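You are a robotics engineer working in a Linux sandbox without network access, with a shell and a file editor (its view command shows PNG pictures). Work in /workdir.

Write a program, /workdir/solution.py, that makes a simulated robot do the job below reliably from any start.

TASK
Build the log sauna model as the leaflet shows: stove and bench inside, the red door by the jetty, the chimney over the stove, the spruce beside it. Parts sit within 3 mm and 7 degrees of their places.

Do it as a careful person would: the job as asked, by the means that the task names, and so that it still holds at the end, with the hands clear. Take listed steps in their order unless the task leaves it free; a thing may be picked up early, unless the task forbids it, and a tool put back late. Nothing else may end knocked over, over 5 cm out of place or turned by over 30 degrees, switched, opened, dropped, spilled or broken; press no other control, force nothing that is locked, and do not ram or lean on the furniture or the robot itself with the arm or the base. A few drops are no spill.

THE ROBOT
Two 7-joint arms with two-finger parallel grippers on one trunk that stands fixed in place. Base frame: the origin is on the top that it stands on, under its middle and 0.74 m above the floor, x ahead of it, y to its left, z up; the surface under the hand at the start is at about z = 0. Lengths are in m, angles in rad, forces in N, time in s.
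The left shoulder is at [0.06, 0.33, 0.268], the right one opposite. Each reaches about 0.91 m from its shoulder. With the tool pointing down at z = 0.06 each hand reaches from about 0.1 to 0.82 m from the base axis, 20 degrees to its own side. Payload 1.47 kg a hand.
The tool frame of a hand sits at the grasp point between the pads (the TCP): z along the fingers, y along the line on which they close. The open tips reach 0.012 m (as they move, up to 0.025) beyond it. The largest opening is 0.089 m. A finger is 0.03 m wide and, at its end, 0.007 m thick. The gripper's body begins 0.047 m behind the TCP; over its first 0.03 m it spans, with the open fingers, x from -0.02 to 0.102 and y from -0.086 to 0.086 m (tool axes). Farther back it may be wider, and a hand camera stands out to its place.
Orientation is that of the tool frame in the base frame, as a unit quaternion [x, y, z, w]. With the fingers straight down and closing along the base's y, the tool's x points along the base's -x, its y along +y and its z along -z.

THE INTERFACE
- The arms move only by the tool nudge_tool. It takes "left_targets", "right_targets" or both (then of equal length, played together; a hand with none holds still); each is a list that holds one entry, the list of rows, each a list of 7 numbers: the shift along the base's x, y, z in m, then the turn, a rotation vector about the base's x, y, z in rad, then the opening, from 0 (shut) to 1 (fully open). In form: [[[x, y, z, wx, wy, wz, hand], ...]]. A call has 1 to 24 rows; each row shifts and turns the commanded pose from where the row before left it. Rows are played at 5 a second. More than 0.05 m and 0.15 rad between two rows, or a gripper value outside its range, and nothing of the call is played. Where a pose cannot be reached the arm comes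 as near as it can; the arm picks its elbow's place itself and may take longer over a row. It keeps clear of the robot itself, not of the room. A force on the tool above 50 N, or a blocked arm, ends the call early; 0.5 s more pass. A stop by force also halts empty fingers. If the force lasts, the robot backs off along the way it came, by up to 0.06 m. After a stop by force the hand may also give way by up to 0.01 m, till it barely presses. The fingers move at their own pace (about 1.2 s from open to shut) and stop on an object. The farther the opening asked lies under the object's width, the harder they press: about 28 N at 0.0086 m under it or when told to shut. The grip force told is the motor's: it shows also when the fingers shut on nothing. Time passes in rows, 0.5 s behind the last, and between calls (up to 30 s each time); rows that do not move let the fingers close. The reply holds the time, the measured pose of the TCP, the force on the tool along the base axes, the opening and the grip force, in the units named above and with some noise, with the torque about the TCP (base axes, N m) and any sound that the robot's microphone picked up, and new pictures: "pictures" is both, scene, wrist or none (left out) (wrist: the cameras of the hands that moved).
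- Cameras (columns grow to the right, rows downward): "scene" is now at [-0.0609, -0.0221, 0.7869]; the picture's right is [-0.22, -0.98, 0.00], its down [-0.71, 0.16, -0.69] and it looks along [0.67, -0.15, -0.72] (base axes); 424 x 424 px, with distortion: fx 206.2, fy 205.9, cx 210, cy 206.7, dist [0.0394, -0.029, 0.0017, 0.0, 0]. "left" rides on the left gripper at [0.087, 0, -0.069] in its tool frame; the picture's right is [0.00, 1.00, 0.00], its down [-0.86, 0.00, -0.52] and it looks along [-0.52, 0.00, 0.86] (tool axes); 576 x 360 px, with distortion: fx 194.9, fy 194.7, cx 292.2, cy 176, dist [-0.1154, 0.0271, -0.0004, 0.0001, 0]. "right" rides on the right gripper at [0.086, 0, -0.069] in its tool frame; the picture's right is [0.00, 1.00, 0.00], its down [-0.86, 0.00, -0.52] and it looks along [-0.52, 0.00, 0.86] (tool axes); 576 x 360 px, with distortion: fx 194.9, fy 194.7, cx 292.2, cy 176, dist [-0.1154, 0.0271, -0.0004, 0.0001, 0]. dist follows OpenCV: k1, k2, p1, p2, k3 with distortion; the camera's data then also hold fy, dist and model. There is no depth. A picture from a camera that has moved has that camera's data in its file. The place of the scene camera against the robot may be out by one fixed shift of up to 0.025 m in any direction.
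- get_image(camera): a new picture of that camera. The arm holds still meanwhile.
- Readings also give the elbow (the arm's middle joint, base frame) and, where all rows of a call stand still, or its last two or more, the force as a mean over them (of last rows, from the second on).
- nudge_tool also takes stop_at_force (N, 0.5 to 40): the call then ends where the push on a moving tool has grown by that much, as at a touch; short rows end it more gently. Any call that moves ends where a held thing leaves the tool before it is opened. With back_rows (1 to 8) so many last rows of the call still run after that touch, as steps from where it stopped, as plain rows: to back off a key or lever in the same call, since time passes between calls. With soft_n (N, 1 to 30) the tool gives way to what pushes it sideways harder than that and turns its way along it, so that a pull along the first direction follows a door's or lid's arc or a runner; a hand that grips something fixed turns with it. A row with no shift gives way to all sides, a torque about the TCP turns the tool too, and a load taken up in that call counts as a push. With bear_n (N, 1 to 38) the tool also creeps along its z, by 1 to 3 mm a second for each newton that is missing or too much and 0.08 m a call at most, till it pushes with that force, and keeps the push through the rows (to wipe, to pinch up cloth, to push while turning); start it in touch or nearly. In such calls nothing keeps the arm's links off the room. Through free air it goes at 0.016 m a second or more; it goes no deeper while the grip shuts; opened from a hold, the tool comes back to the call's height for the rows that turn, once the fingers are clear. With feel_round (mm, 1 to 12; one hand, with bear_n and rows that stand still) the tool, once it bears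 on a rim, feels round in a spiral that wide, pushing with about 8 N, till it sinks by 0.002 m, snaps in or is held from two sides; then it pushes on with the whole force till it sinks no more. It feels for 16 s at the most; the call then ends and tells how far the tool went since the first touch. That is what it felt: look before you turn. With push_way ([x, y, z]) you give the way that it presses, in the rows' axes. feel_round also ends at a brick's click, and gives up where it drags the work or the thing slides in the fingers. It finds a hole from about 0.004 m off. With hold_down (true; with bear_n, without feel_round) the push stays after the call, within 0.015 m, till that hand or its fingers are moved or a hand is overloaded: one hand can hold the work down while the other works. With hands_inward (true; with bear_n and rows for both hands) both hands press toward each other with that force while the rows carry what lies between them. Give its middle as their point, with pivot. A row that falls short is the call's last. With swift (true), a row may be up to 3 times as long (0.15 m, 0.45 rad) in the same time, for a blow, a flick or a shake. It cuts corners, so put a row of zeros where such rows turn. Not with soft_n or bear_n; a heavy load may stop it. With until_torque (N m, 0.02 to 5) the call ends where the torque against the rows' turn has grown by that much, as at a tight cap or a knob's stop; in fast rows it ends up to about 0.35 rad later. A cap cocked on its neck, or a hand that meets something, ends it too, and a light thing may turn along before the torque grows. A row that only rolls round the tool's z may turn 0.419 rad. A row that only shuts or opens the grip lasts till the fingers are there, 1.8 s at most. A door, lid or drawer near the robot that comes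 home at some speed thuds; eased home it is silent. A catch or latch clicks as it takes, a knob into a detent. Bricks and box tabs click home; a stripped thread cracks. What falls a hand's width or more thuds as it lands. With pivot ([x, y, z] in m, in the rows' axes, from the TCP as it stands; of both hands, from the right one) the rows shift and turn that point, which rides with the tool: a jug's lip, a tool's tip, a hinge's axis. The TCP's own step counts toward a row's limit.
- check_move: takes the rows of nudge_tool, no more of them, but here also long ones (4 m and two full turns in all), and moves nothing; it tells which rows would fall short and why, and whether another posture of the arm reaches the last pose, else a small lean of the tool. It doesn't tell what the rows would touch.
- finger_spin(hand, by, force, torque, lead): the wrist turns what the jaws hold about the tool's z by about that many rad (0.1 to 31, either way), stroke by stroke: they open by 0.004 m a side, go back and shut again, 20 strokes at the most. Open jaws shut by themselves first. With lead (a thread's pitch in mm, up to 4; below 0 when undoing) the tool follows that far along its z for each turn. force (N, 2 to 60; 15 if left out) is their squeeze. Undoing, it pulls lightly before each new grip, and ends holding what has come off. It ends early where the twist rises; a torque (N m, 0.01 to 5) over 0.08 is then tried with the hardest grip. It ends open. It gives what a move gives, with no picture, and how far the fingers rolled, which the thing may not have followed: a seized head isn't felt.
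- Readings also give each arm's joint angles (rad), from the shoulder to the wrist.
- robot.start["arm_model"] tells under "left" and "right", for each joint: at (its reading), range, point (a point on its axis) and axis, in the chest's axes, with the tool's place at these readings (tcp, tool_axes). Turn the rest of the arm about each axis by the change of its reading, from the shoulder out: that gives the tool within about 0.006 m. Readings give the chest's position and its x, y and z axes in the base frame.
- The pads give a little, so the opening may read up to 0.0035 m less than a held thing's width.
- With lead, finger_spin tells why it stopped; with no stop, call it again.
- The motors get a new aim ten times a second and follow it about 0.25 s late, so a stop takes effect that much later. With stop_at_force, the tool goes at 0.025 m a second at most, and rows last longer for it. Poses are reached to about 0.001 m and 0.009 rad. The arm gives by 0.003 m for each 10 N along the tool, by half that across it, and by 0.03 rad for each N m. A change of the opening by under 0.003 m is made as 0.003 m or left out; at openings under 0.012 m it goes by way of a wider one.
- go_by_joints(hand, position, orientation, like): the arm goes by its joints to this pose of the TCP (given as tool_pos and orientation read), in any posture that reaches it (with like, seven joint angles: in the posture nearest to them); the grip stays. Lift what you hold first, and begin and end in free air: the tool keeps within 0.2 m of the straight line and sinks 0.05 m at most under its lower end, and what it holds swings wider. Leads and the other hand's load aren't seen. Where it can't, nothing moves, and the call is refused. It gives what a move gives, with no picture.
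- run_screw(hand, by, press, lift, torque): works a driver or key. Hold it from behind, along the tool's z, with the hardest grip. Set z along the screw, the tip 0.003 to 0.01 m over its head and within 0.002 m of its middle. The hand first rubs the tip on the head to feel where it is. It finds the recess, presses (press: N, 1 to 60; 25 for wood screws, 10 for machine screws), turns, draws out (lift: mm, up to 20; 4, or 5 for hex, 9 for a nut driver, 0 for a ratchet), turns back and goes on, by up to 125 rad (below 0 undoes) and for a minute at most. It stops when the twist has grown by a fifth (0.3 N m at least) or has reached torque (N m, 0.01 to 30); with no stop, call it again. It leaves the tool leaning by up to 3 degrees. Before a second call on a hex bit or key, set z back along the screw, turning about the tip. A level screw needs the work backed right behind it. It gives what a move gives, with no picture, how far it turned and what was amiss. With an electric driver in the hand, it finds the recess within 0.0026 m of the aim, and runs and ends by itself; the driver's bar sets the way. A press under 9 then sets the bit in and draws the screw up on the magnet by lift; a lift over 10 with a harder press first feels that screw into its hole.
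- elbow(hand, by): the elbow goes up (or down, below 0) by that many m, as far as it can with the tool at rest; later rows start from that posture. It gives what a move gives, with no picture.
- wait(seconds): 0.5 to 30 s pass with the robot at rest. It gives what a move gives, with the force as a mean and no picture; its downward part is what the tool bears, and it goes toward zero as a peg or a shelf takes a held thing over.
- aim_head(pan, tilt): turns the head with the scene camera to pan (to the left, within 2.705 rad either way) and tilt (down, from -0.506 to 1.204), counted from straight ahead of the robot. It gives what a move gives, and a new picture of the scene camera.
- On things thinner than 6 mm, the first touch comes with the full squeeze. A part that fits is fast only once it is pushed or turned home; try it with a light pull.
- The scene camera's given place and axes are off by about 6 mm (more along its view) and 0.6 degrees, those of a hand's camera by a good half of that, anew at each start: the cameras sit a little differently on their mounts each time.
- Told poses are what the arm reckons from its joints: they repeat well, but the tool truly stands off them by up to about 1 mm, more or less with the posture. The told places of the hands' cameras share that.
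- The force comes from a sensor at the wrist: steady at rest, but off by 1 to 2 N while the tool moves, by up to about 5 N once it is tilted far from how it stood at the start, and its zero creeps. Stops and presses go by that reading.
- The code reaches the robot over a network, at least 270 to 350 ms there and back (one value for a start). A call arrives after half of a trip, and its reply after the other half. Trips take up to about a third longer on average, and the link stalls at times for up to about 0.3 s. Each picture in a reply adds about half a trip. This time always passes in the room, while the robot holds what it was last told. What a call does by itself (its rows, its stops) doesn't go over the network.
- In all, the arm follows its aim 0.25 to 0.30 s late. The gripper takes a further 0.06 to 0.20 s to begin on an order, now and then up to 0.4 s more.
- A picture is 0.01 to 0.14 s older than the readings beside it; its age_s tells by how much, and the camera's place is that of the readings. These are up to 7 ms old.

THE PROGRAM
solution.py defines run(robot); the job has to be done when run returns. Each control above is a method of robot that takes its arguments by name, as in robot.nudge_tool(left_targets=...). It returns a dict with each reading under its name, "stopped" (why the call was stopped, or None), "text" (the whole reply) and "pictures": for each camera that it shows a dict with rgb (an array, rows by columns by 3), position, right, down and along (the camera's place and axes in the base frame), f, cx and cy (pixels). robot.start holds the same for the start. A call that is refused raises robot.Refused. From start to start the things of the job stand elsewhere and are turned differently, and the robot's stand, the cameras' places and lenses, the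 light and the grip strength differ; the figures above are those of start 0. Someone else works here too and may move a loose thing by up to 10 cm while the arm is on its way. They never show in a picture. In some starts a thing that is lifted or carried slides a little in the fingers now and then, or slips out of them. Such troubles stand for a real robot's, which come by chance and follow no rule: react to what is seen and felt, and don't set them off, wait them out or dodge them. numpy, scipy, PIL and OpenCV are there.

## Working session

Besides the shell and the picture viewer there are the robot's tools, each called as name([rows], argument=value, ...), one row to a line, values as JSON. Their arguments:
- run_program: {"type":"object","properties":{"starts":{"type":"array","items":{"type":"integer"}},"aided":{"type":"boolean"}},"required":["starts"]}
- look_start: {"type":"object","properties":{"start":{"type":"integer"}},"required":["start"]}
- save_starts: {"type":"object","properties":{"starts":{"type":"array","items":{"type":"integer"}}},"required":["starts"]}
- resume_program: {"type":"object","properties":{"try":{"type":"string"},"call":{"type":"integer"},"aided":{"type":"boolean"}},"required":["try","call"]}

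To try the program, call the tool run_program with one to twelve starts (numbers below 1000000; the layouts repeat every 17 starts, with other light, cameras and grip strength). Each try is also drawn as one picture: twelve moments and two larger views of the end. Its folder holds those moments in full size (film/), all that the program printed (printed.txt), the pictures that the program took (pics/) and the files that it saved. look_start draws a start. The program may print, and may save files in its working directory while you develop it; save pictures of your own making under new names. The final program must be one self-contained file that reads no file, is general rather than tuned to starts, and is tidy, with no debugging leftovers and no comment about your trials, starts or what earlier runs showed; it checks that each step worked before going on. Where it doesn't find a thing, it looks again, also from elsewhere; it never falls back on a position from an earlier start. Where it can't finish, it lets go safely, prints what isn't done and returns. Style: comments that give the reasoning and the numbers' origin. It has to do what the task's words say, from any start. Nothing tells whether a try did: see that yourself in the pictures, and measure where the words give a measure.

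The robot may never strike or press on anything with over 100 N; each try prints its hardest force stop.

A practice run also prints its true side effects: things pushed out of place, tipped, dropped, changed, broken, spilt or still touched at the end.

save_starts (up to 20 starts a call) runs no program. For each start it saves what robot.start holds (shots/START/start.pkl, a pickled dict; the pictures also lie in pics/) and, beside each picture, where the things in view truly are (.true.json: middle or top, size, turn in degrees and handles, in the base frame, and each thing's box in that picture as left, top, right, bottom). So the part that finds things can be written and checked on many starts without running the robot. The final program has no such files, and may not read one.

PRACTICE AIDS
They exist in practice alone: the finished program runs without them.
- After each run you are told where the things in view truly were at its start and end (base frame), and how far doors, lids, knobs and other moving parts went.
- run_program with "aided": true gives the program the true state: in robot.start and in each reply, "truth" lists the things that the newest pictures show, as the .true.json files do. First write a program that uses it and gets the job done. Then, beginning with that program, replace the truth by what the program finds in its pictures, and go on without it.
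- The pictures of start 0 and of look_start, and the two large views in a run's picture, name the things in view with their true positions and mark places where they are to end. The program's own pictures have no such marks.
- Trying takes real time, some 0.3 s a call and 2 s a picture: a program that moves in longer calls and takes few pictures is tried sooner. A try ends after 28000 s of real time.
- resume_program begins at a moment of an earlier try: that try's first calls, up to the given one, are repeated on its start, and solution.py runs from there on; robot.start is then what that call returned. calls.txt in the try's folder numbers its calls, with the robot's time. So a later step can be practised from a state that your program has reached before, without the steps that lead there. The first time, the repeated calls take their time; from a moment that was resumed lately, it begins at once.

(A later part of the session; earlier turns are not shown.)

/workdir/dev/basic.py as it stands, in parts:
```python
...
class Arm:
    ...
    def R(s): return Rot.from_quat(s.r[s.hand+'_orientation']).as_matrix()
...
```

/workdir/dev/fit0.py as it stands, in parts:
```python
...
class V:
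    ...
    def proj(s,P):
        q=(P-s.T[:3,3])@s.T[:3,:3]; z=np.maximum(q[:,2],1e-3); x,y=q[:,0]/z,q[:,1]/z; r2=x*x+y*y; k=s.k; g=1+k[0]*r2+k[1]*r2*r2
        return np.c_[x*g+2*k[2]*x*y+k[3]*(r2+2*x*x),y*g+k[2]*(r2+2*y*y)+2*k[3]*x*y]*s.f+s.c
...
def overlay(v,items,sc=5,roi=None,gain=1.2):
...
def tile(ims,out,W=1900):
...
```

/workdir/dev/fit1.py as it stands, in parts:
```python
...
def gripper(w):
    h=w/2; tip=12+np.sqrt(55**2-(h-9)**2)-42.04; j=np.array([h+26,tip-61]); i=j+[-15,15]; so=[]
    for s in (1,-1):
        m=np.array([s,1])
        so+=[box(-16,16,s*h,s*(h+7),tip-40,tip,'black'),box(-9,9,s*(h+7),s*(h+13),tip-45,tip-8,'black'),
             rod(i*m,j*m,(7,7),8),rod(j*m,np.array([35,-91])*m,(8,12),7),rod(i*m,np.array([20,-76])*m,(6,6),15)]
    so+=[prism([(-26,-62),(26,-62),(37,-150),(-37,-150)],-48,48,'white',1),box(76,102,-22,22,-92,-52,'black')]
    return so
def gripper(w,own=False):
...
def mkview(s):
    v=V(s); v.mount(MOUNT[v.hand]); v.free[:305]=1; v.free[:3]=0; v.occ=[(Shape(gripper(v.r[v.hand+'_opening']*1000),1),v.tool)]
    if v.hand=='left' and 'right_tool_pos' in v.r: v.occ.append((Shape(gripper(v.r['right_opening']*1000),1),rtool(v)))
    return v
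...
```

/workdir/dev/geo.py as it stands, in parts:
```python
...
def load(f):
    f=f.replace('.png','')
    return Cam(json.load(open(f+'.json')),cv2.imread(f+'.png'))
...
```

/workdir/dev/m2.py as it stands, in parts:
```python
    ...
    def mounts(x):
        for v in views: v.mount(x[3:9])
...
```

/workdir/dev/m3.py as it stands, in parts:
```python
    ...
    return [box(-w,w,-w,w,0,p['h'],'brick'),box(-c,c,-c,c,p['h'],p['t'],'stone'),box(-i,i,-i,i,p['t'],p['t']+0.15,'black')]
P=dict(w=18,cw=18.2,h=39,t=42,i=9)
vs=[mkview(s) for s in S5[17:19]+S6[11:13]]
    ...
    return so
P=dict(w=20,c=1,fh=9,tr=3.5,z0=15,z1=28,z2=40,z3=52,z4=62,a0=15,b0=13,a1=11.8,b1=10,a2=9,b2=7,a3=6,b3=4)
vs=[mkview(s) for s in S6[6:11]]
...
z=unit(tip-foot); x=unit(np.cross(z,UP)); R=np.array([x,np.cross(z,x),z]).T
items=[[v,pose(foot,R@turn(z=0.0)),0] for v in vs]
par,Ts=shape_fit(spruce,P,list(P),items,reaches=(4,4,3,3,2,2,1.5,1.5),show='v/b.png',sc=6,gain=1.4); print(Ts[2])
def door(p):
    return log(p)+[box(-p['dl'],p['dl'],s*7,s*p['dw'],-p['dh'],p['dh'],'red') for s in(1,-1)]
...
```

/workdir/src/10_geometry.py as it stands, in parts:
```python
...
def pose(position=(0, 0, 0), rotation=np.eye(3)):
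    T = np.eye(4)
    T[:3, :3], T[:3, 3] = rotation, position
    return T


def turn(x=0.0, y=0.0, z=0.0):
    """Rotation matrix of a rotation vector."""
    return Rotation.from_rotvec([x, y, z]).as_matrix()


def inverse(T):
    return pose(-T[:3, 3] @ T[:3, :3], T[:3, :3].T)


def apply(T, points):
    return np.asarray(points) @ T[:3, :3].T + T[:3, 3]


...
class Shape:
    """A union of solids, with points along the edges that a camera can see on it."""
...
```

View /workdir/v/a.png

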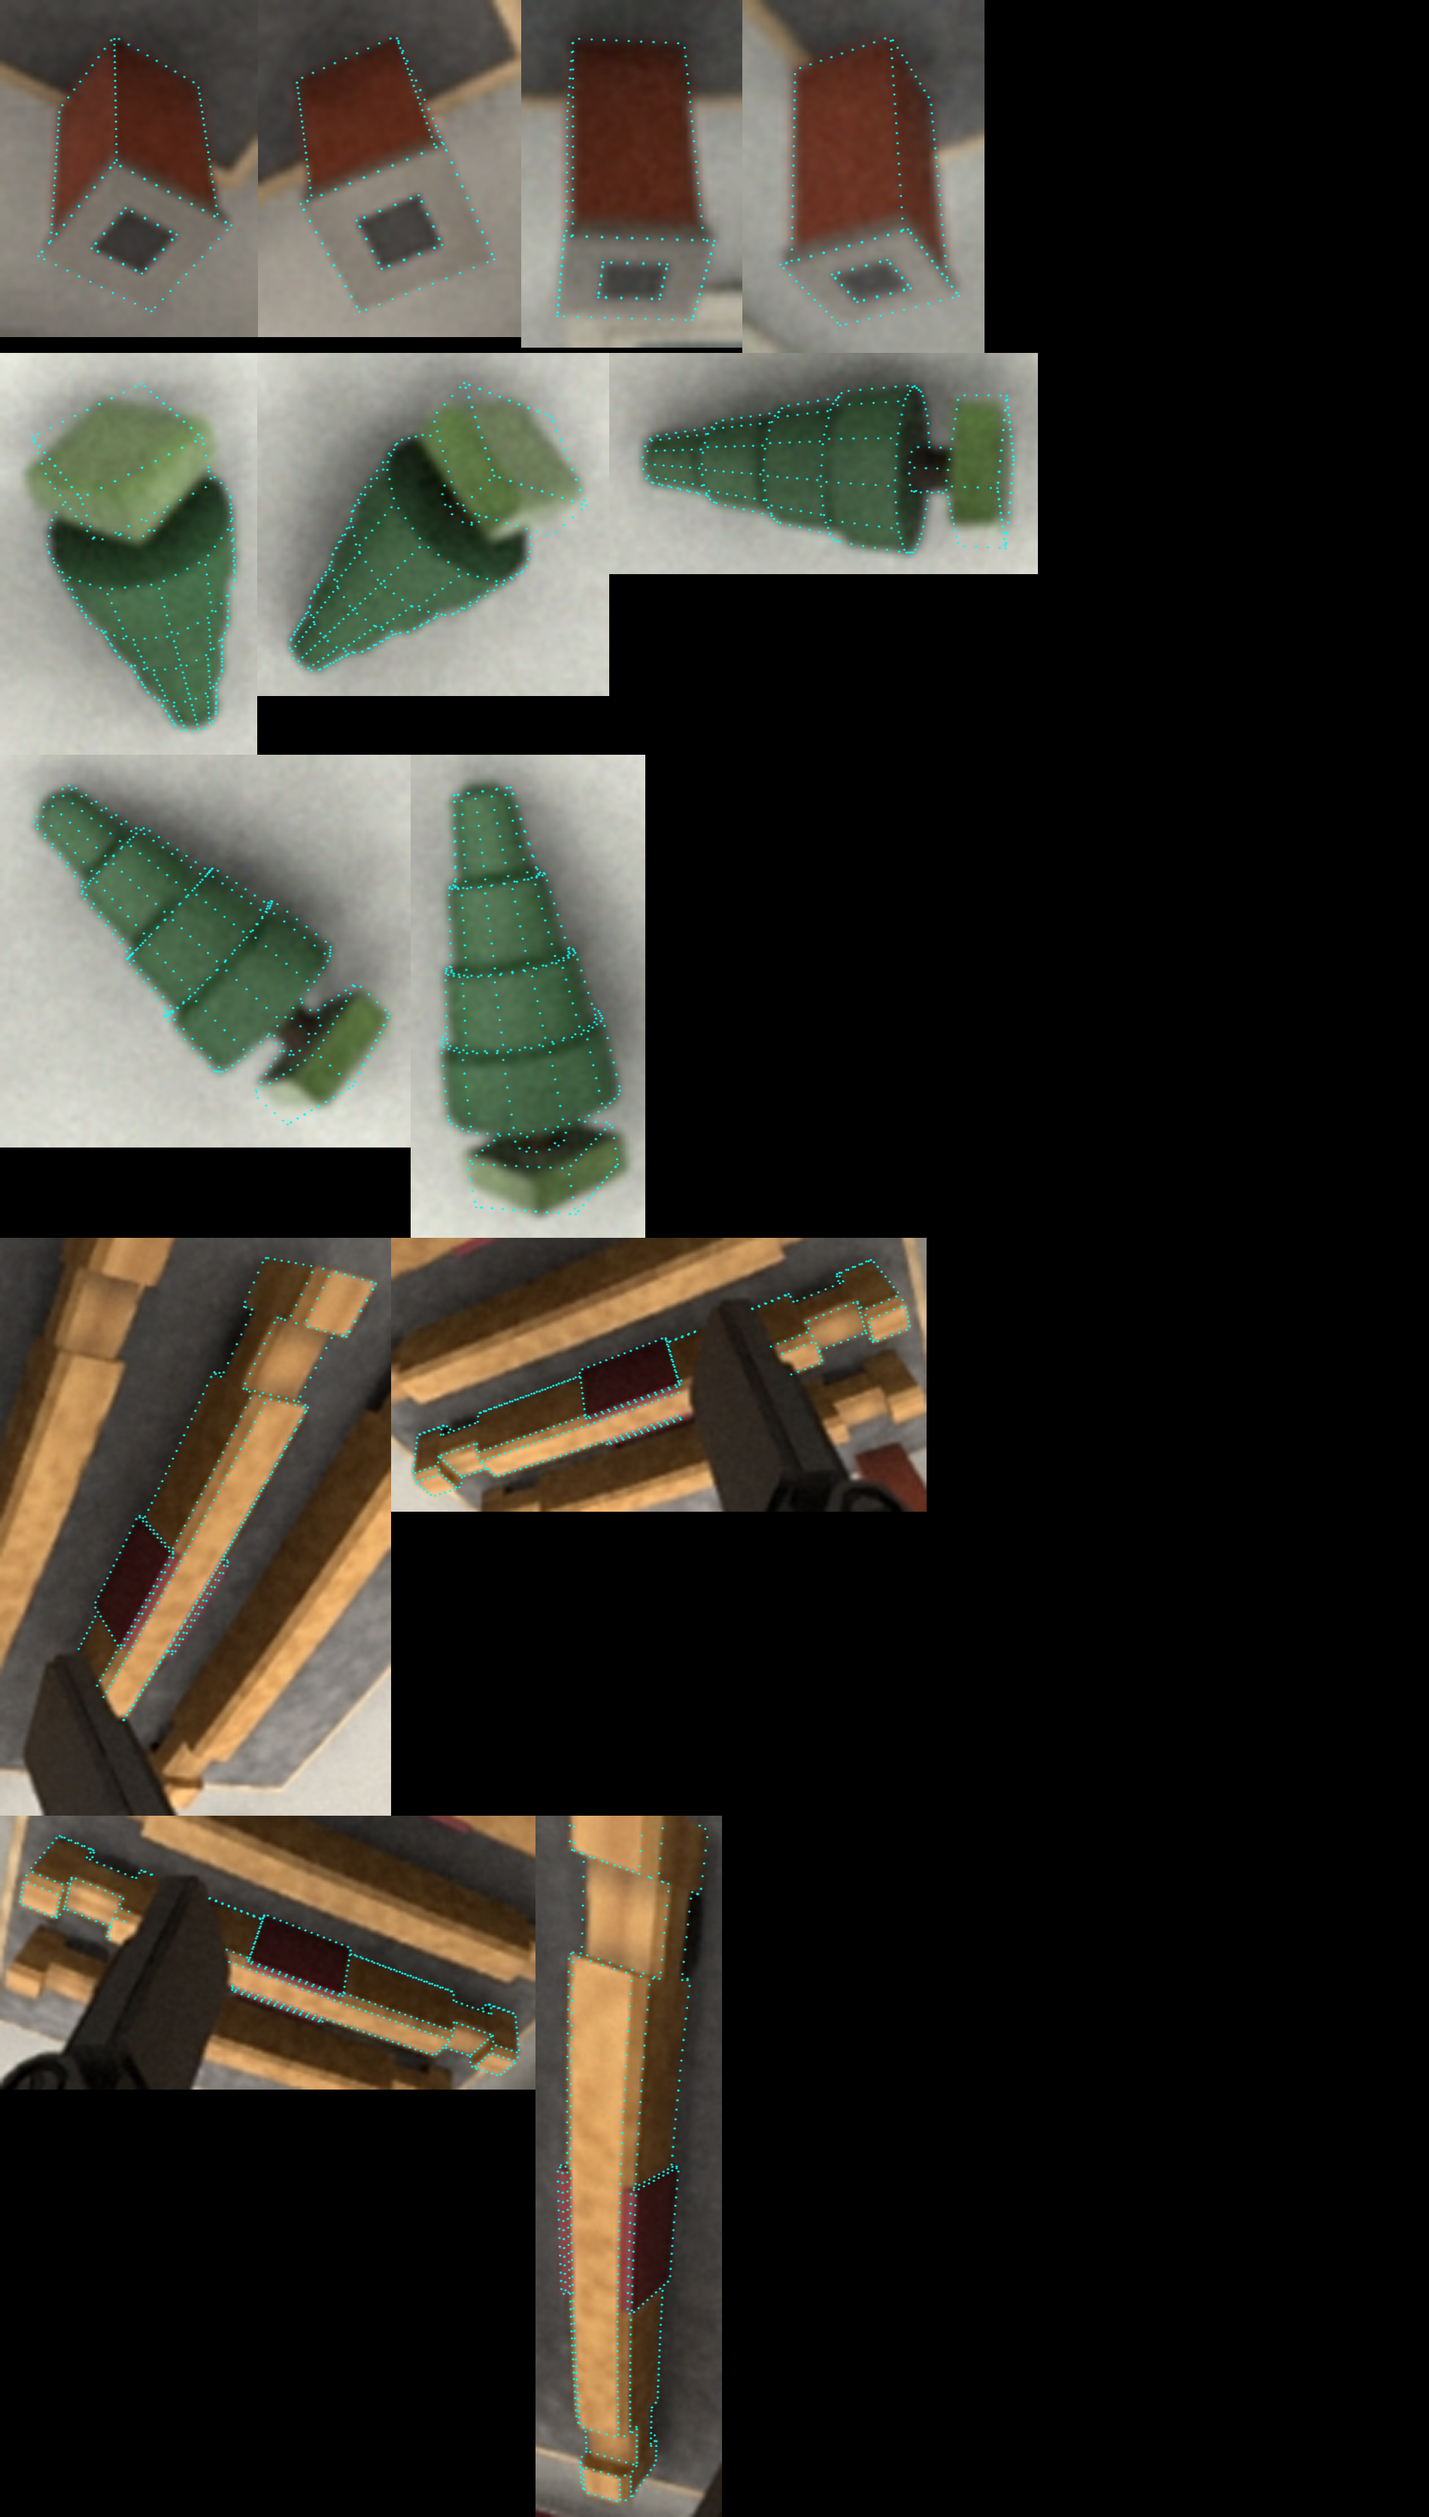

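```bash
cd /workdir; python3 - <<'E'
s=open('dev/m3.py').read()
s=s.replace("P=dict(w=18,cw=18.2,h=39,t=42,i=9)","P=dict(w=18,cw=20,h=38,t=40.5,i=9)")
s=s.replace("items=[[v,pose(foot,R@turn(z=0.0)),0] for v in vs]","items=[[v,pose(foot,R@turn(z=0.55)),0] for v in vs]")
s=s.replace("P=dict(w=20,c=1,fh=9,tr=3.5,z0=15,z1=28,z2=40,z3=52,z4=62,a0=15,b0=13,a1=11.8,b1=10,a2=9,b2=7,a3=6,b3=4)","P=dict(w=20,c=1.2,fh=8.5,tr=4,z0=15.5,z1=28,z2=40,z3=52.5,z4=66,a0=15,b0=13.7,a1=12.7,b1=10.8,a2=9.9,b2=7.8,a3=6.8,b3=4.5)")
s=s[:s.index('def door')]
open('dev/m3.py','w').write(s)
E
python3 dev/m3.py; python3 -c "
import cv2,numpy as np
cv2.imwrite('v/a.png',np.vstack([cv2.imread('v/%s.png'%k) for k in 'ab']))"; grep -h -A8 -E '"name": "model (spruce|chimney)' shots/*/pics/*.true.json | head -40; grep -l -E 'spruce|chimney' shots/*/pics/*.true.json
```

```text
[0.393 0.021 0.051] [0.392 0.023 0.051]
med 0.119 [-1.76  -0.074  0.824 -0.193 -0.194 -2.893] {'w': 17.67, 'cw': 20.1, 'h': 39.34, 't': 39.45, 'i': 8.84}
[[ 0.998  0.058 -0.004  0.39 ]
 [-0.058  0.998  0.004  0.021]
 [ 0.004 -0.004  1.     0.01 ]
 [ 0.     0.     0.     1.   ]]
[0.361 0.286 0.005] [0.379 0.225 0.02 ] 0.06488683960953474
med 0.194 [ 0.87   0.842 -0.121 -0.454 -0.285 11.539] {'w': 19.76, 'c': 0.06, 'fh': 7.05, 'tr': 4.1, 'z0': 15.0, 'z1': 27.81, 'z2': 39.05, 'z3': 52.08, 'z4': 65.86, 'a0': 14.8, 'b0': 13.58, 'a1': 12.65, 'b1': 10.75, 'a2': 9.81, 'b2': 7.83, 'a3': 6.86, 'b3': 4.46}
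[[ 0.725 -0.624 -0.291  0.379]
 [ 0.055 -0.368  0.928  0.225]
 [-0.686 -0.689 -0.233  0.019]
 [ 0.     0.     0.     1.   ]]
{"time_s": 0.0, "things": [{"name": "sauna plinth", "centre": [0.56, -0.459, 0.015], "size": [0.23, 0.18, 0.031], "yaw": 92.0, "tilt": 0, "foot_top_z": [0.0, 0.031], "box": [-6, 129, 162, 216]}, {"name": "model sauna bench", "centre": [0.681, -0.835, 0.025], "size": [0.026, 0.044, 0.032], "yaw": 18.0, "tilt": 0, "foot_top_z": [0.009, 0.041]}, {"name": "door log", "centre": [0.67, -0.215, 0.019], "size": [0.16, 0.016, 0.02], "yaw": 90.0, "tilt": 0, "foot_top_z": [0.009, 0.029], "box": [178, 216, 253, 229]}, {"name": "long log", "centre": [0.626, -0.215, 0.019], "size": [0.16, 0.014, 0.02], "yaw": 90.0, "tilt": 0, "foot_top_z": [0.009, 0.029], "box": [171, 201, 251, 213]}, {"name": "short log", "centre": [0.653, -0.676, 0.019], "size": [0.12, 0.014, 0.02], "yaw": 90.0, "tilt": 0, "foot_top_z": [0.009, 0.029], "box": [-14, 208, 58, 219]}, {"name": "short log", "centre": [0.607, -0.676, 0.019], "size": [0.12, 0.014, 0.02], "yaw": 90.0, "tilt": 0, "foot_top_z": [0.009, 0.029], "box": [-16, 192, 44, 202]}, {"name": "door log", "centre": [0.582, -0.215, 0.019], "size": [0.16, 0.016, 0.02], "yaw": 90.0, "tilt": 0, "foot_top_z": [0.009, 0.029], "box": [163, 183, 248, 197]}, {"name": "long log", "centre": [0.538, -0.215, 0.019], "size": [0.16, 0.014, 0.02], "yaw": 90.0, "tilt": 0, "foot_top_z": [0.009, 0.029], "box": [156, 164, 245, 175]}, {"name": "short log", "centre": [0.561, -0.676, 0.019], "size": [0.12, 0.014, 0.02], "yaw": 90.0, "tilt": 0, "foot_top_z": [0.009, 0.029], "box": [-16, 175, 28, 185]}, {"name": "short log", "centre": [0.515, -0.676, 0.019], "size": [0.12, 0.014, 0.02], "yaw": 90.0, "tilt": 0, "foot_top_z": [0.009, 0.029], "box": [-16, 154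, 7, 165]}, {"name": "door log", "centre": [0.494, -0.215, 0.019], "size": [0.16, 0.016, 0.02], "yaw": 90.0, "tilt": 0, "foot_top_z": [0.009, 0.029], "box": [147, 139, 242, 155]}, {"name": "long log", "centre": [0.45, -0.215, 0.019], "size": [0.16, 0.014, 0.02], "yaw": 90.0, "tilt": 0, "foot_top_z": [0.009, 0.029], "box": [137, 115, 238, 129]}, {"name": "model gable", "centre": [0.469, -0.676, 0.03], "size": [0.12, 0.014, 0.043], "yaw": 90.0, "tilt": 0, "foot_top_z": [0.009, 0.052]}, {"name": "model gable", "centre": [0.421, -0.704, 0.03], "size": [0.12, 0.014, 0.043], "yaw": -101.0, "tilt": 0, "foot_top_z": [0.009, 0.052]}, {"name": "model roof", "centre": [0.491, -0.876, 0.039], "size": [0.17, 0.148, 0.06], "yaw": 92.0, "tilt": 0, "foot_top_z": [0.009, 0.069]}, {"name": "model chimney", "centre": [0.405, -0.26, 0.03], "size": [0.02, 0.02, 0.041], "yaw": 90.0, "tilt": 0, "foot_top_z": [0.009, 0.05], "box": [130, 86, 164, 105]}]}
--
{"time_s": 0.0, "things": [{"name": "sauna plinth", "centre": [0.56, -0.459, 0.015], "size": [0.23, 0.18, 0.031], "yaw": 92.0, "tilt": 0, "foot_top_z": [0.0, 0.031], "box": [376, 289, 400, 305]}, {"name": "model sauna bench", "centre": [0.681, -0.835, 0.025], "size": [0.026, 0.044, 0.032], "yaw": 18.0, "tilt": 0, "foot_top_z": [0.009, 0.041]}, {"name": "door log", "centre": [0.67, -0.215, 0.019], "size": [0.16, 0.016, 0.02], "yaw": 90.0, "tilt": 0, "foot_top_z": [0.009, 0.029]}, {"name": "long log", "centre": [0.626, -0.215, 0.019], "size": [0.16, 0.014, 0.02], "yaw": 90.0, "tilt": 0, "foot_top_z": [0.009, 0.029]}, {"name": "short log", "centre": [0.653, -0.676, 0.019], "size": [0.12, 0.014, 0.02], "yaw": 90.0, "tilt": 0, "foot_top_z": [0.009, 0.029]}, {"name": "short log", "centre": [0.607, -0.676, 0.019], "size": [0.12, 0.014, 0.02], "yaw":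 90.0, "tilt": 0, "foot_top_z": [0.009, 0.029], "box": [328, 299, 369, 307]}, {"name": "door log", "centre": [0.582, -0.215, 0.019], "size": [0.16, 0.016, 0.02], "yaw": 90.0, "tilt": 0, "foot_top_z": [0.009, 0.029]}, {"name": "long log", "centre": [0.538, -0.215, 0.019], "size": [0.16, 0.014, 0.02], "yaw": 90.0, "tilt": 0, "foot_top_z": [0.009, 0.029]}, {"name": "short log", "centre": [0.561, -0.676, 0.019], "size": [0.12, 0.014, 0.02], "yaw": 90.0, "tilt": 0, "foot_top_z": [0.009, 0.029], "box": [330, 292, 373, 302]}, {"name": "short log", "centre": [0.515, -0.676, 0.019], "size": [0.12, 0.014, 0.02], "yaw": 90.0, "tilt": 0, "foot_top_z": [0.009, 0.029], "box": [332, 283, 377, 294]}, {"name": "door log", "centre": [0.494, -0.215, 0.019], "size": [0.16, 0.016, 0.02], "yaw": 90.0, "tilt": 0, "foot_top_z": [0.009, 0.029]}, {"name": "long log", "centre": [0.45, -0.215, 0.019], "size": [0.16, 0.014, 0.02], "yaw": 90.0, "tilt": 0, "foot_top_z": [0.009, 0.029]}, {"name": "model gable", "centre": [0.469, -0.676, 0.03], "size": [0.12, 0.014, 0.043], "yaw": 90.0, "tilt": 0, "foot_top_z": [0.009, 0.052], "box": [334, 274, 379, 294]}, {"name": "model gable", "centre": [0.421, -0.704, 0.03], "size": [0.12, 0.014, 0.043], "yaw": -101.0, "tilt": 0, "foot_top_z": [0.009, 0.052], "box": [325, 261, 373, 285]}, {"name": "model roof", "centre": [0.491, -0.876, 0.039], "size": [0.17, 0.148, 0.06], "yaw": 92.0, "tilt": 0, "foot_top_z": [0.009, 0.069], "box": [244, 265, 315, 308]}, {"name": "model chimney", "centre": [0.405, -0.26, 0.03], "size": [0.02, 0.02, 0.041], "yaw": 90.0, "tilt": 0, "foot_top_z": [0.009, 0.05]}]}
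--
{"time_s": 0.0, "things": [{"name": "sauna plinth", "centre": [0.56, -0.459, 0.015], "size": [0.23, 0.18, 0.031], "yaw": 92.0, "tilt": 0, "foot_top_z": [0.0, 0.031], "box": [158, 178, 214, 220]}, {"name": "model sauna bench", "centre": [0.681, -0.835, 0.025], "size": [0.026, 0.044, 0.032], "yaw": 18.0, "tilt": 0, "foot_top_z": [0.009, 0.041], "box": [220, 154, 227, 161]}, {"name": "door log", "centre": [0.67, -0.215, 0.019], "size": [0.16, 0.016, 0.02], "yaw": 90.0, "tilt": 0, "foot_top_z": [0.009, 0.029], "box": [115, 198, 149, 217]}, {"name": "long log", "centre": [0.626, -0.215, 0.019], "size": [0.16, 0.014, 0.02], "yaw": 90.0, "tilt": 0, "foot_top_z": [0.009, 0.029], "box": [119, 203, 153, 223]}, {"name": "short log", "centre": [0.653, -0.676, 0.019], "size": [0.12, 0.014, 0.02], "yaw": 90.0, "tilt": 0, "foot_top_z": [0.009, 0.029], "box": [198, 165, 215, 176]}, {"name": "short log", "centre": [0.607, -0.676, 0.019], "size": [0.12, 0.014, 0.02], "yaw": 90.0, "tilt": 0, "foot_top_z": [0.009, 0.029], "box": [203, 169, 220, 180]}, {"name": "door log", "centre": [0.582, -0.215, 0.019], "size": [0.16, 0.016, 0.02], "yaw": 90.0, "tilt": 0, "foot_top_z": [0.009, 0.029], "box": [124, 208, 157, 228]}, {"name": "long log", "centre": [0.538, -0.215, 0.019], "size": [0.16, 0.014, 0.02], "yaw": 90.0, "tilt": 0, "foot_top_z": [0.009, 0.029], "box": [128, 213, 162, 234]}, {"name": "short log", "centre": [0.561, -0.676, 0.019], "size": [0.12, 0.014, 0.02], "yaw": 90.0, "tilt": 0, "foot_top_z": [0.009, 0.029], "box": [208, 172, 226, 184]}, {"name": "short log", "centre": [0.515, -0.676, 0.019], "size": [0.12, 0.014, 0.02], "yaw": 90.0, "tilt": 0, "foot_top_z": [0.009, 0.029], "box": [214, 176, 231, 189]}, {"name": "door log", "centre": [0.494, -0.215, 0.019], "size": [0.16, 0.016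, 0.02], "yaw": 90.0, "tilt": 0, "foot_top_z": [0.009, 0.029], "box": [133, 218, 167, 241]}, {"name": "long log", "centre": [0.45, -0.215, 0.019], "size": [0.16, 0.014, 0.02], "yaw": 90.0, "tilt": 0, "foot_top_z": [0.009, 0.029], "box": [137, 224, 172, 248]}, {"name": "model gable", "centre": [0.469, -0.676, 0.03], "size": [0.12, 0.014, 0.043], "yaw": 90.0, "tilt": 0, "foot_top_z": [0.009, 0.052], "box": [219, 181, 234, 193]}, {"name": "model gable", "centre": [0.421, -0.704, 0.03], "size": [0.12, 0.014, 0.043], "yaw": -101.0, "tilt": 0, "foot_top_z": [0.009, 0.052]}, {"name": "model roof", "centre": [0.491, -0.876, 0.039], "size": [0.17, 0.148, 0.06], "yaw": 92.0, "tilt": 0, "foot_top_z": [0.009, 0.069]}, {"name": "model chimney", "centre": [0.405, -0.26, 0.03], "size": [0.02, 0.02, 0.041], "yaw": 90.0, "tilt": 0, "foot_top_z": [0.009, 0.05], "box": [166, 230, 173, 240]}]}
--
{"time_s": 0.0, "things": [{"name": "sauna plinth", "centre": [0.549, -0.461, 0.015], "size": [0.23, 0.18, 0.031], "yaw": 85.0, "tilt": 0, "foot_top_z": [0.0, 0.031], "box": [44, 145, 170, 222]}, {"name": "model sauna bench", "centre": [0.619, -0.793, 0.025], "size": [0.026, 0.044, 0.032], "yaw": 165.0, "tilt": 0, "foot_top_z": [0.009, 0.041], "box": [-17, 202, 24, 222]}, {"name": "door log", "centre": [0.67, -0.215, 0.019], "size": [0.16, 0.016, 0.02], "yaw": 90.0, "tilt": 0, "foot_top_z": [0.009, 0.029], "box": [216, 223, 253, 235]}, {"name": "long log", "centre": [0.626, -0.215, 0.019], "size": [0.16, 0.014, 0.02], "yaw": 90.0, "tilt": 0, "foot_top_z": [0.009, 0.029], "box": [183, 211, 251, 221]}, {"name": "short log", "centre": [0.653, -0.676, 0.019], "size": [0.12, 0.014, 0.02], "yaw": 90.0, "tilt": 0, "foot_top_z": [0.009, 0.029], "box": [34, 215, 85, 223]}, {"name": "short log", "centre": [0.607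, -0.676, 0.019], "size": [0.12, 0.014, 0.02], "yaw": 90.0, "tilt": 0, "foot_top_z": [0.009, 0.029], "box": [19, 203, 75, 210]}, {"name": "door log", "centre": [0.582, -0.215, 0.019], "size": [0.16, 0.016, 0.02], "yaw": 90.0, "tilt": 0, "foot_top_z": [0.009, 0.029], "box": [178, 196, 248, 207]}, {"name": "long log", "centre": [0.538, -0.215, 0.019], "size": [0.16, 0.014, 0.02], "yaw": 90.0, "tilt": 0, "foot_top_z": [0.009, 0.029], "box": [172, 180, 246, 190]}, {"name": "short log", "centre": [0.561, -0.676, 0.019], "size": [0.12, 0.014, 0.02], "yaw": 90.0, "tilt": 0, "foot_top_z": [0.009, 0.029], "box": [0, 188, 64, 196]}, {"name": "short log", "centre": [0.515, -0.676, 0.019], "size": [0.12, 0.014, 0.02], "yaw": 90.0, "tilt": 0, "foot_top_z": [0.009, 0.029], "box": [-15, 171, 52, 181]}, {"name": "door log", "centre": [0.494, -0.215, 0.019], "size": [0.16, 0.016, 0.02], "yaw": 90.0, "tilt": 0, "foot_top_z": [0.009, 0.029], "box": [165, 162, 243, 173]}, {"name": "long log", "centre": [0.45, -0.215, 0.019], "size": [0.16, 0.014, 0.02], "yaw": 90.0, "tilt": 0, "foot_top_z": [0.009, 0.029], "box": [158, 142, 241, 154]}, {"name": "model gable", "centre": [0.469, -0.676, 0.03], "size": [0.12, 0.014, 0.043], "yaw": 90.0, "tilt": 0, "foot_top_z": [0.009, 0.052], "box": [-16, 154, 38, 167]}, {"name": "model gable", "centre": [0.409, -0.693, 0.03], "size": [0.12, 0.014, 0.043], "yaw": -63.0, "tilt": 0, "foot_top_z": [0.009, 0.052]}, {"name": "model roof", "centre": [0.42, -0.897, 0.035], "size": [0.17, 0.148, 0.06], "yaw": 138.0, "tilt": 4, "foot_top_z": [0.0, 0.069]}, {"name": "model chimney", "centre": [0.405, -0.26, 0.03], "size": [0.02, 0.02, 0.041], "yaw": 90.0, "tilt": 0, "foot_top_z": [0.009, 0.05], "box": [154, 120, 178, 137]}]}
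--
{"time_s": 0.0, "things": [{"name": "sauna plinth", "centre": [0.549, -0.461, 0.015], "size": [0.23, 0.18, 0.031], "yaw": 85.0, "tilt": 0, "foot_top_z": [0.0, 0.031], "box": [66, -16, 284, 127]}, {"name": "model sauna bench", "centre": [0.619, -0.793, 0.025], "size": [0.026, 0.044, 0.032], "yaw": 165.0, "tilt": 0, "foot_top_z": [0.009, 0.041], "box": [-19, 97, 2, 119]}, {"name": "door log", "centre": [0.67, -0.215, 0.019], "size": [0.16, 0.016, 0.02], "yaw": 90.0, "tilt": 0, "foot_top_z": [0.009, 0.029], "box": [317, 128, 428, 146]}, {"name": "long log", "centre": [0.626, -0.215, 0.019], "size": [0.16, 0.014, 0.02], "yaw": 90.0, "tilt": 0, "foot_top_z": [0.009, 0.029], "box": [318, 98, 438, 115]}, {"name": "short log", "centre": [0.653, -0.676, 0.019], "size": [0.12, 0.014, 0.02], "yaw": 90.0, "tilt": 0, "foot_top_z": [0.009, 0.029], "box": [20, 122, 111, 136]}, {"name": "short log", "centre": [0.607, -0.676, 0.019], "size": [0.12, 0.014, 0.02], "yaw": 90.0, "tilt": 0, "foot_top_z": [0.009, 0.029], "box": [-18, 88, 98, 102]}, {"name": "door log", "centre": [0.582, -0.215, 0.019], "size": [0.16, 0.016, 0.02], "yaw": 90.0, "tilt": 0, "foot_top_z": [0.009, 0.029], "box": [320, 61, 451, 82]}, {"name": "long log", "centre": [0.538, -0.215, 0.019], "size": [0.16, 0.014, 0.02], "yaw": 90.0, "tilt": 0, "foot_top_z": [0.009, 0.029], "box": [322, 19, 465, 43]}, {"name": "short log", "centre": [0.561, -0.676, 0.019], "size": [0.12, 0.014, 0.02], "yaw": 90.0, "tilt": 0, "foot_top_z": [0.009, 0.029], "box": [-28, 43, 80, 65]}, {"name": "short log", "centre": [0.515, -0.676, 0.019], "size": [0.12, 0.014, 0.02], "yaw": 90.0, "tilt": 0, "foot_top_z": [0.009, 0.029], "box": [-45, -24, 53, 18]}, {"name": "door log", "centre": [0.494, -0.215, 0.019], "size": [0.16, 0.016, 0.02], "yaw":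 90.0, "tilt": 0, "foot_top_z": [0.009, 0.029], "box": [325, -15, 478, -2]}, {"name": "long log", "centre": [0.45, -0.215, 0.019], "size": [0.16, 0.014, 0.02], "yaw": 90.0, "tilt": 0, "foot_top_z": [0.009, 0.029]}, {"name": "model gable", "centre": [0.469, -0.676, 0.03], "size": [0.12, 0.014, 0.043], "yaw": 90.0, "tilt": 0, "foot_top_z": [0.009, 0.052]}, {"name": "model gable", "centre": [0.409, -0.693, 0.03], "size": [0.12, 0.014, 0.043], "yaw": -63.0, "tilt": 0, "foot_top_z": [0.009, 0.052]}, {"name": "model roof", "centre": [0.42, -0.897, 0.035], "size": [0.17, 0.148, 0.06], "yaw": 138.0, "tilt": 4, "foot_top_z": [0.0, 0.069]}, {"name": "model chimney", "centre": [0.405, -0.26, 0.03], "size": [0.02, 0.02, 0.041], "yaw": 90.0, "tilt": 0, "foot_top_z": [0.009, 0.05]}]}
--
{"time_s": 0.0, "things": [{"name": "sauna plinth", "centre": [0.549, -0.461, 0.015], "size": [0.23, 0.18, 0.031], "yaw": 85.0, "tilt": 0, "foot_top_z": [0.0, 0.031], "box": [200, 148, 259, 189]}, {"name": "model sauna bench", "centre": [0.619, -0.793, 0.025], "size": [0.026, 0.044, 0.032], "yaw": 165.0, "tilt": 0, "foot_top_z": [0.009, 0.041], "box": [272, 131, 283, 140]}, {"name": "door log", "centre": [0.67, -0.215, 0.019], "size": [0.16, 0.016, 0.02], "yaw": 90.0, "tilt": 0, "foot_top_z": [0.009, 0.029], "box": [154, 159, 188, 175]}, {"name": "long log", "centre": [0.626, -0.215, 0.019], "size": [0.16, 0.014, 0.02], "yaw": 90.0, "tilt": 0, "foot_top_z": [0.009, 0.029], "box": [157, 165, 191, 181]}, {"name": "short log", "centre": [0.653, -0.676, 0.019], "size": [0.12, 0.014, 0.02], "yaw": 90.0, "tilt": 0, "foot_top_z": [0.009, 0.029], "box": [245, 134, 265, 145]}, {"name": "short log", "centre": [0.607, -0.676, 0.019], "size": [0.12, 0.014, 0.02], "yaw": 90.0, "tilt": 0, "foot_top_z": [0.009, 0.029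], "box": [249, 139, 271, 151]}, {"name": "door log", "centre": [0.582, -0.215, 0.019], "size": [0.16, 0.016, 0.02], "yaw": 90.0, "tilt": 0, "foot_top_z": [0.009, 0.029], "box": [161, 171, 195, 188]}, {"name": "long log", "centre": [0.538, -0.215, 0.019], "size": [0.16, 0.014, 0.02], "yaw": 90.0, "tilt": 0, "foot_top_z": [0.009, 0.029], "box": [164, 178, 199, 195]}, {"name": "short log", "centre": [0.561, -0.676, 0.019], "size": [0.12, 0.014, 0.02], "yaw": 90.0, "tilt": 0, "foot_top_z": [0.009, 0.029], "box": [254, 144, 277, 157]}, {"name": "short log", "centre": [0.515, -0.676, 0.019], "size": [0.12, 0.014, 0.02], "yaw": 90.0, "tilt": 0, "foot_top_z": [0.009, 0.029], "box": [259, 151, 282, 162]}, {"name": "door log", "centre": [0.494, -0.215, 0.019], "size": [0.16, 0.016, 0.02], "yaw": 90.0, "tilt": 0, "foot_top_z": [0.009, 0.029], "box": [168, 184, 203, 202]}, {"name": "long log", "centre": [0.45, -0.215, 0.019], "size": [0.16, 0.014, 0.02], "yaw": 90.0, "tilt": 0, "foot_top_z": [0.009, 0.029], "box": [172, 192, 208, 210]}, {"name": "model gable", "centre": [0.469, -0.676, 0.03], "size": [0.12, 0.014, 0.043], "yaw": 90.0, "tilt": 0, "foot_top_z": [0.009, 0.052], "box": [265, 156, 287, 169]}, {"name": "model gable", "centre": [0.409, -0.693, 0.03], "size": [0.12, 0.014, 0.043], "yaw": -63.0, "tilt": 0, "foot_top_z": [0.009, 0.052], "box": [283, 162, 291, 174]}, {"name": "model roof", "centre": [0.42, -0.897, 0.035], "size": [0.17, 0.148, 0.06], "yaw": 138.0, "tilt": 4, "foot_top_z": [0.0, 0.069], "box": [329, 156, 335, 171]}, {"name": "model chimney", "centre": [0.405, -0.26, 0.03], "size": [0.02, 0.02, 0.041], "yaw": 90.0, "tilt": 0, "foot_top_z": [0.009, 0.05], "box": [201, 198, 207, 208]}]}
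shots/14/pics/000_left.true.json
shots/14/pics/000_right.true.json
shots/14/pics/000_scene.true.json
shots/4/pics/000_left.true.json
shots/4/pics/000_right.true.json
shots/4/pics/000_scene.true.json
```

View /workdir/v/a.png

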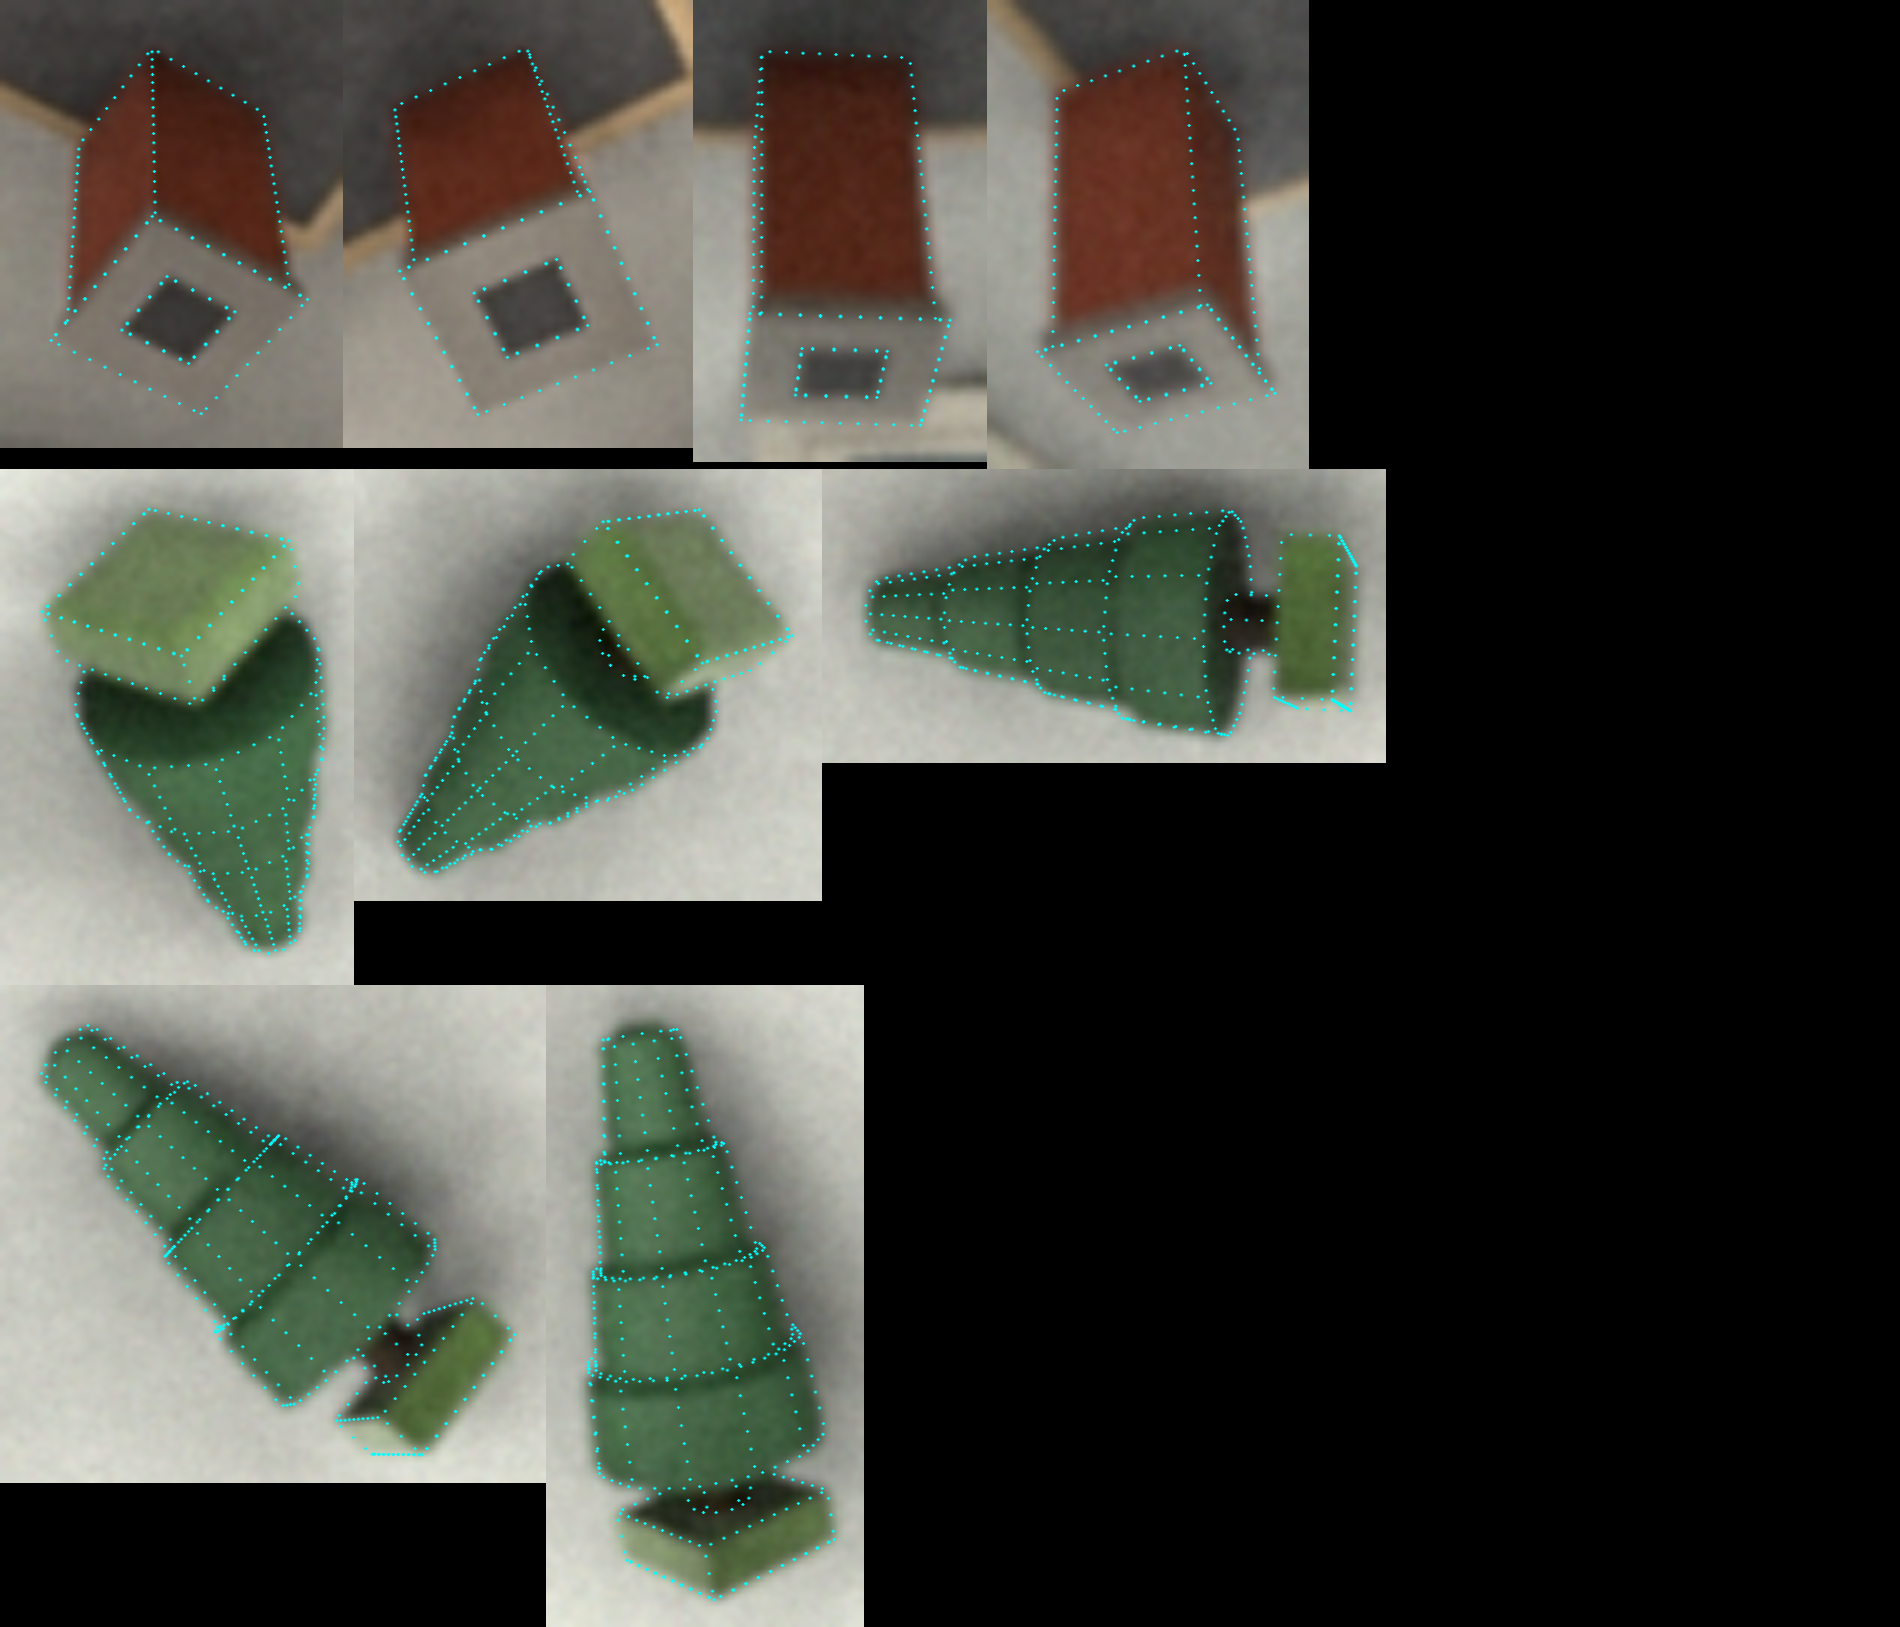

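```bash
cd /workdir
cat > dev/m4.py <<'E'
exec(open('/workdir/dev/fit1.py').read())
for i in (0,1,2,3,4,5,13,14,15,19,21,27,29,30,35,36,41,42,47,48,53,54):
    v=V(S6[i]); M=inverse(v.tool)@v.told
    print(i,v.hand,M[:3,3]*1000,Rotation.from_matrix(M[:3,:3]).as_rotvec()*1000,S6[i]['pic'].get('age_s'))
st=pickle.load(open('shots/0/start.pkl','rb'))
for k in range(17):
  st=pickle.load(open(f'shots/{k}/start.pkl','rb')); o=[]
  for h in ('left','right'):
    v=V(dict(pic=st['pictures'][h],hand=h,r=st,tag='')); M=inverse(v.tool)@v.told; o+=[M[:3,3]*1000,Rotation.from_matrix(M[:3,:3]).as_rotvec()*1000]
  print(k,*o)
E
python3 dev/m4.py
```

```text
0 left [ 85.921   0.484 -68.889] [-425.588 -424.616 1530.707] 0.041
1 left [ 86.325  -0.471 -68.756] [-426.601 -426.25  1528.964] 0.047
2 left [ 86.842  -0.386 -68.731] [-426.035 -426.328 1530.417] 0.033
3 left [ 86.991   0.012 -69.258] [-425.224 -427.368 1527.774] 0.038
4 left [ 87.107   0.429 -69.326] [-425.282 -423.188 1528.14 ] 0.03
5 left [ 87.699  -0.675 -69.586] [-429.55  -424.728 1525.363] 0.052
13 left [ 86.224  -1.062 -69.148] [-426.477 -424.257 1527.56 ] 0.033
14 left [ 86.225  -1.062 -69.048] [-426.438 -424.294 1527.546] 0.034
15 left [ 86.224  -1.062 -69.148] [-426.425 -424.302 1527.497] 0.05
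19 left [ 86.26    0.023 -69.973] [-423.072 -426.377 1526.938] 0.033
21 left [ 86.26    0.023 -69.973] [-423.072 -426.377 1526.938] 0.05
27 left [ 86.087   0.223 -69.978] [-425.316 -425.93  1528.781] 0.022
29 right [ 85.578   1.147 -67.672] [-426.279 -427.109 1527.677] 0.035
30 right [ 85.919   1.481 -68.302] [-426.859 -425.907 1527.104] 0.035
35 right [ 87.723   0.638 -68.754] [-425.52  -426.95  1528.642] 0.045
36 right [ 87.809   0.609 -68.544] [-425.992 -426.25  1526.926] 0.032
41 right [ 87.604   0.487 -68.9  ] [-424.482 -425.419 1527.073] 0.029
42 right [ 87.709   0.095 -68.398] [-426.783 -423.322 1526.971] 0.024
47 right [ 88.099   0.438 -68.127] [-425.855 -427.492 1529.222] 0.039
48 right [ 87.721   0.292 -68.597] [-425.554 -424.831 1526.9  ] 0.051
53 right [ 87.873   0.52  -68.627] [-425.064 -425.005 1527.244] 0.022
54 right [ 88.352   0.091 -68.719] [-424.62  -425.096 1527.821] 0.051
0 [ 86.9   0.5 -68.8] [-426.125 -425.777 1526.603] [ 86.7  -1.3 -68.7] [-425.258 -425.258 1527.482]
1 [ 87.1  -0.4 -69. ] [-427.48  -427.556 1528.621] [ 86.302   0.727 -69.   ] [-427.318 -426.236 1527.426]
2 [ 86.9   0.2 -69.2] [-426.153 -425.903 1529.067] [ 85.7  -1.3 -69.1] [-425.937 -425.708 1529.255]
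3 [ 86.638   0.538 -69.026] [-426.112 -425.779 1529.131] [ 87.467  -1.05  -69.075] [-424.629 -426.103 1529.366]
4 [ 85.999   0.672 -69.   ] [-424.172 -427.411 1528.063] [ 88.   -0.3 -69. ] [-425.292 -426.294 1527.598]
5 [ 87.165  -0.513 -69.076] [-425.693 -427.164 1528.446] [ 85.1   0.7 -68.9] [-427.065 -427.065 1528.056]
6 [ 86.9  -0.5 -69. ] [-423.468 -425.277 1528.077] [ 85.8   0.7 -69. ] [-423.743 -425.072 1528.664]
7 [ 87.2   0.9 -68.8] [-425.821 -426.301 1529.172] [ 86.7  -1.1 -69.3] [-426.178 -426.102 1528.674]
8 [ 86.761  -0.736 -68.775] [-423.895 -424.639 1526.656] [ 85.668   1.257 -68.771] [-425.108 -425.115 1526.491]
9 [ 86.859   1.185 -68.672] [-423.613 -425.656 1529.24 ] [ 86.897  -1.474 -69.   ] [-425.505 -424.905 1529.591]
10 [ 85.801   0.528 -69.   ] [-425.584 -425.811 1527.125] [ 87.662  -0.5   -68.875] [-423.66  -425.72  1529.012]
11 [ 87.1  -0.6 -69.1] [-424.099 -425.178 1529.617] [ 85.3   0.8 -68.9] [-424.269 -426.503 1529.663]
12 [ 87.3    -0.262 -69.101] [-424.683 -427.01  1528.508] [ 85.6   0.6 -69.3] [-424.445 -426.254 1529.042]
13 [ 87.3   0.2 -69.3] [-425.368 -425.368 1529.359] [ 85.76   -1.034 -69.074] [-425.768 -425.684 1527.991]
14 [ 86.   -0.1 -69.1] [-426.272 -426.522 1527.512] [ 87.8   0.9 -69.2] [-426.113 -425.862 1527.916]
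15 [ 86.8   0.9 -69.2] [-424.772 -425.175 1527.476] [ 87.3  -1.1 -69.2] [-425.471 -425.722 1527.253]
16 [ 86.339   0.627 -68.727] [-426.302 -426.082 1529.184] [ 87.16   -1.274 -68.974] [-424.807 -424.362 1529.072]
```

```bash
cd /workdir; cat > dev/m4.py <<'E'
exec(open('/workdir/dev/fit1.py').read())
NOM=pose([0.0867,0,-0.069],turn(-0.4254,-0.4256,1.5282))
ims=[]
for i in (13,15,17,29,53):
    v=mkview(S6[i]); T=v.told@inverse(NOM); sh=Shape(gripper(v.r[v.hand+'_opening']*1000),1*MM)
    c=int(v.proj(apply(T,[[0,v.r[v.hand+'_opening']/2+0.005,0]]))[0,0])
    ims.append(overlay(v,[(sh,T)],8,(c-32,192,c+44,300),1.4))
tile(ims,'v/a.png',1900)
E
python3 dev/m4.py
```

```text
(no output)
```

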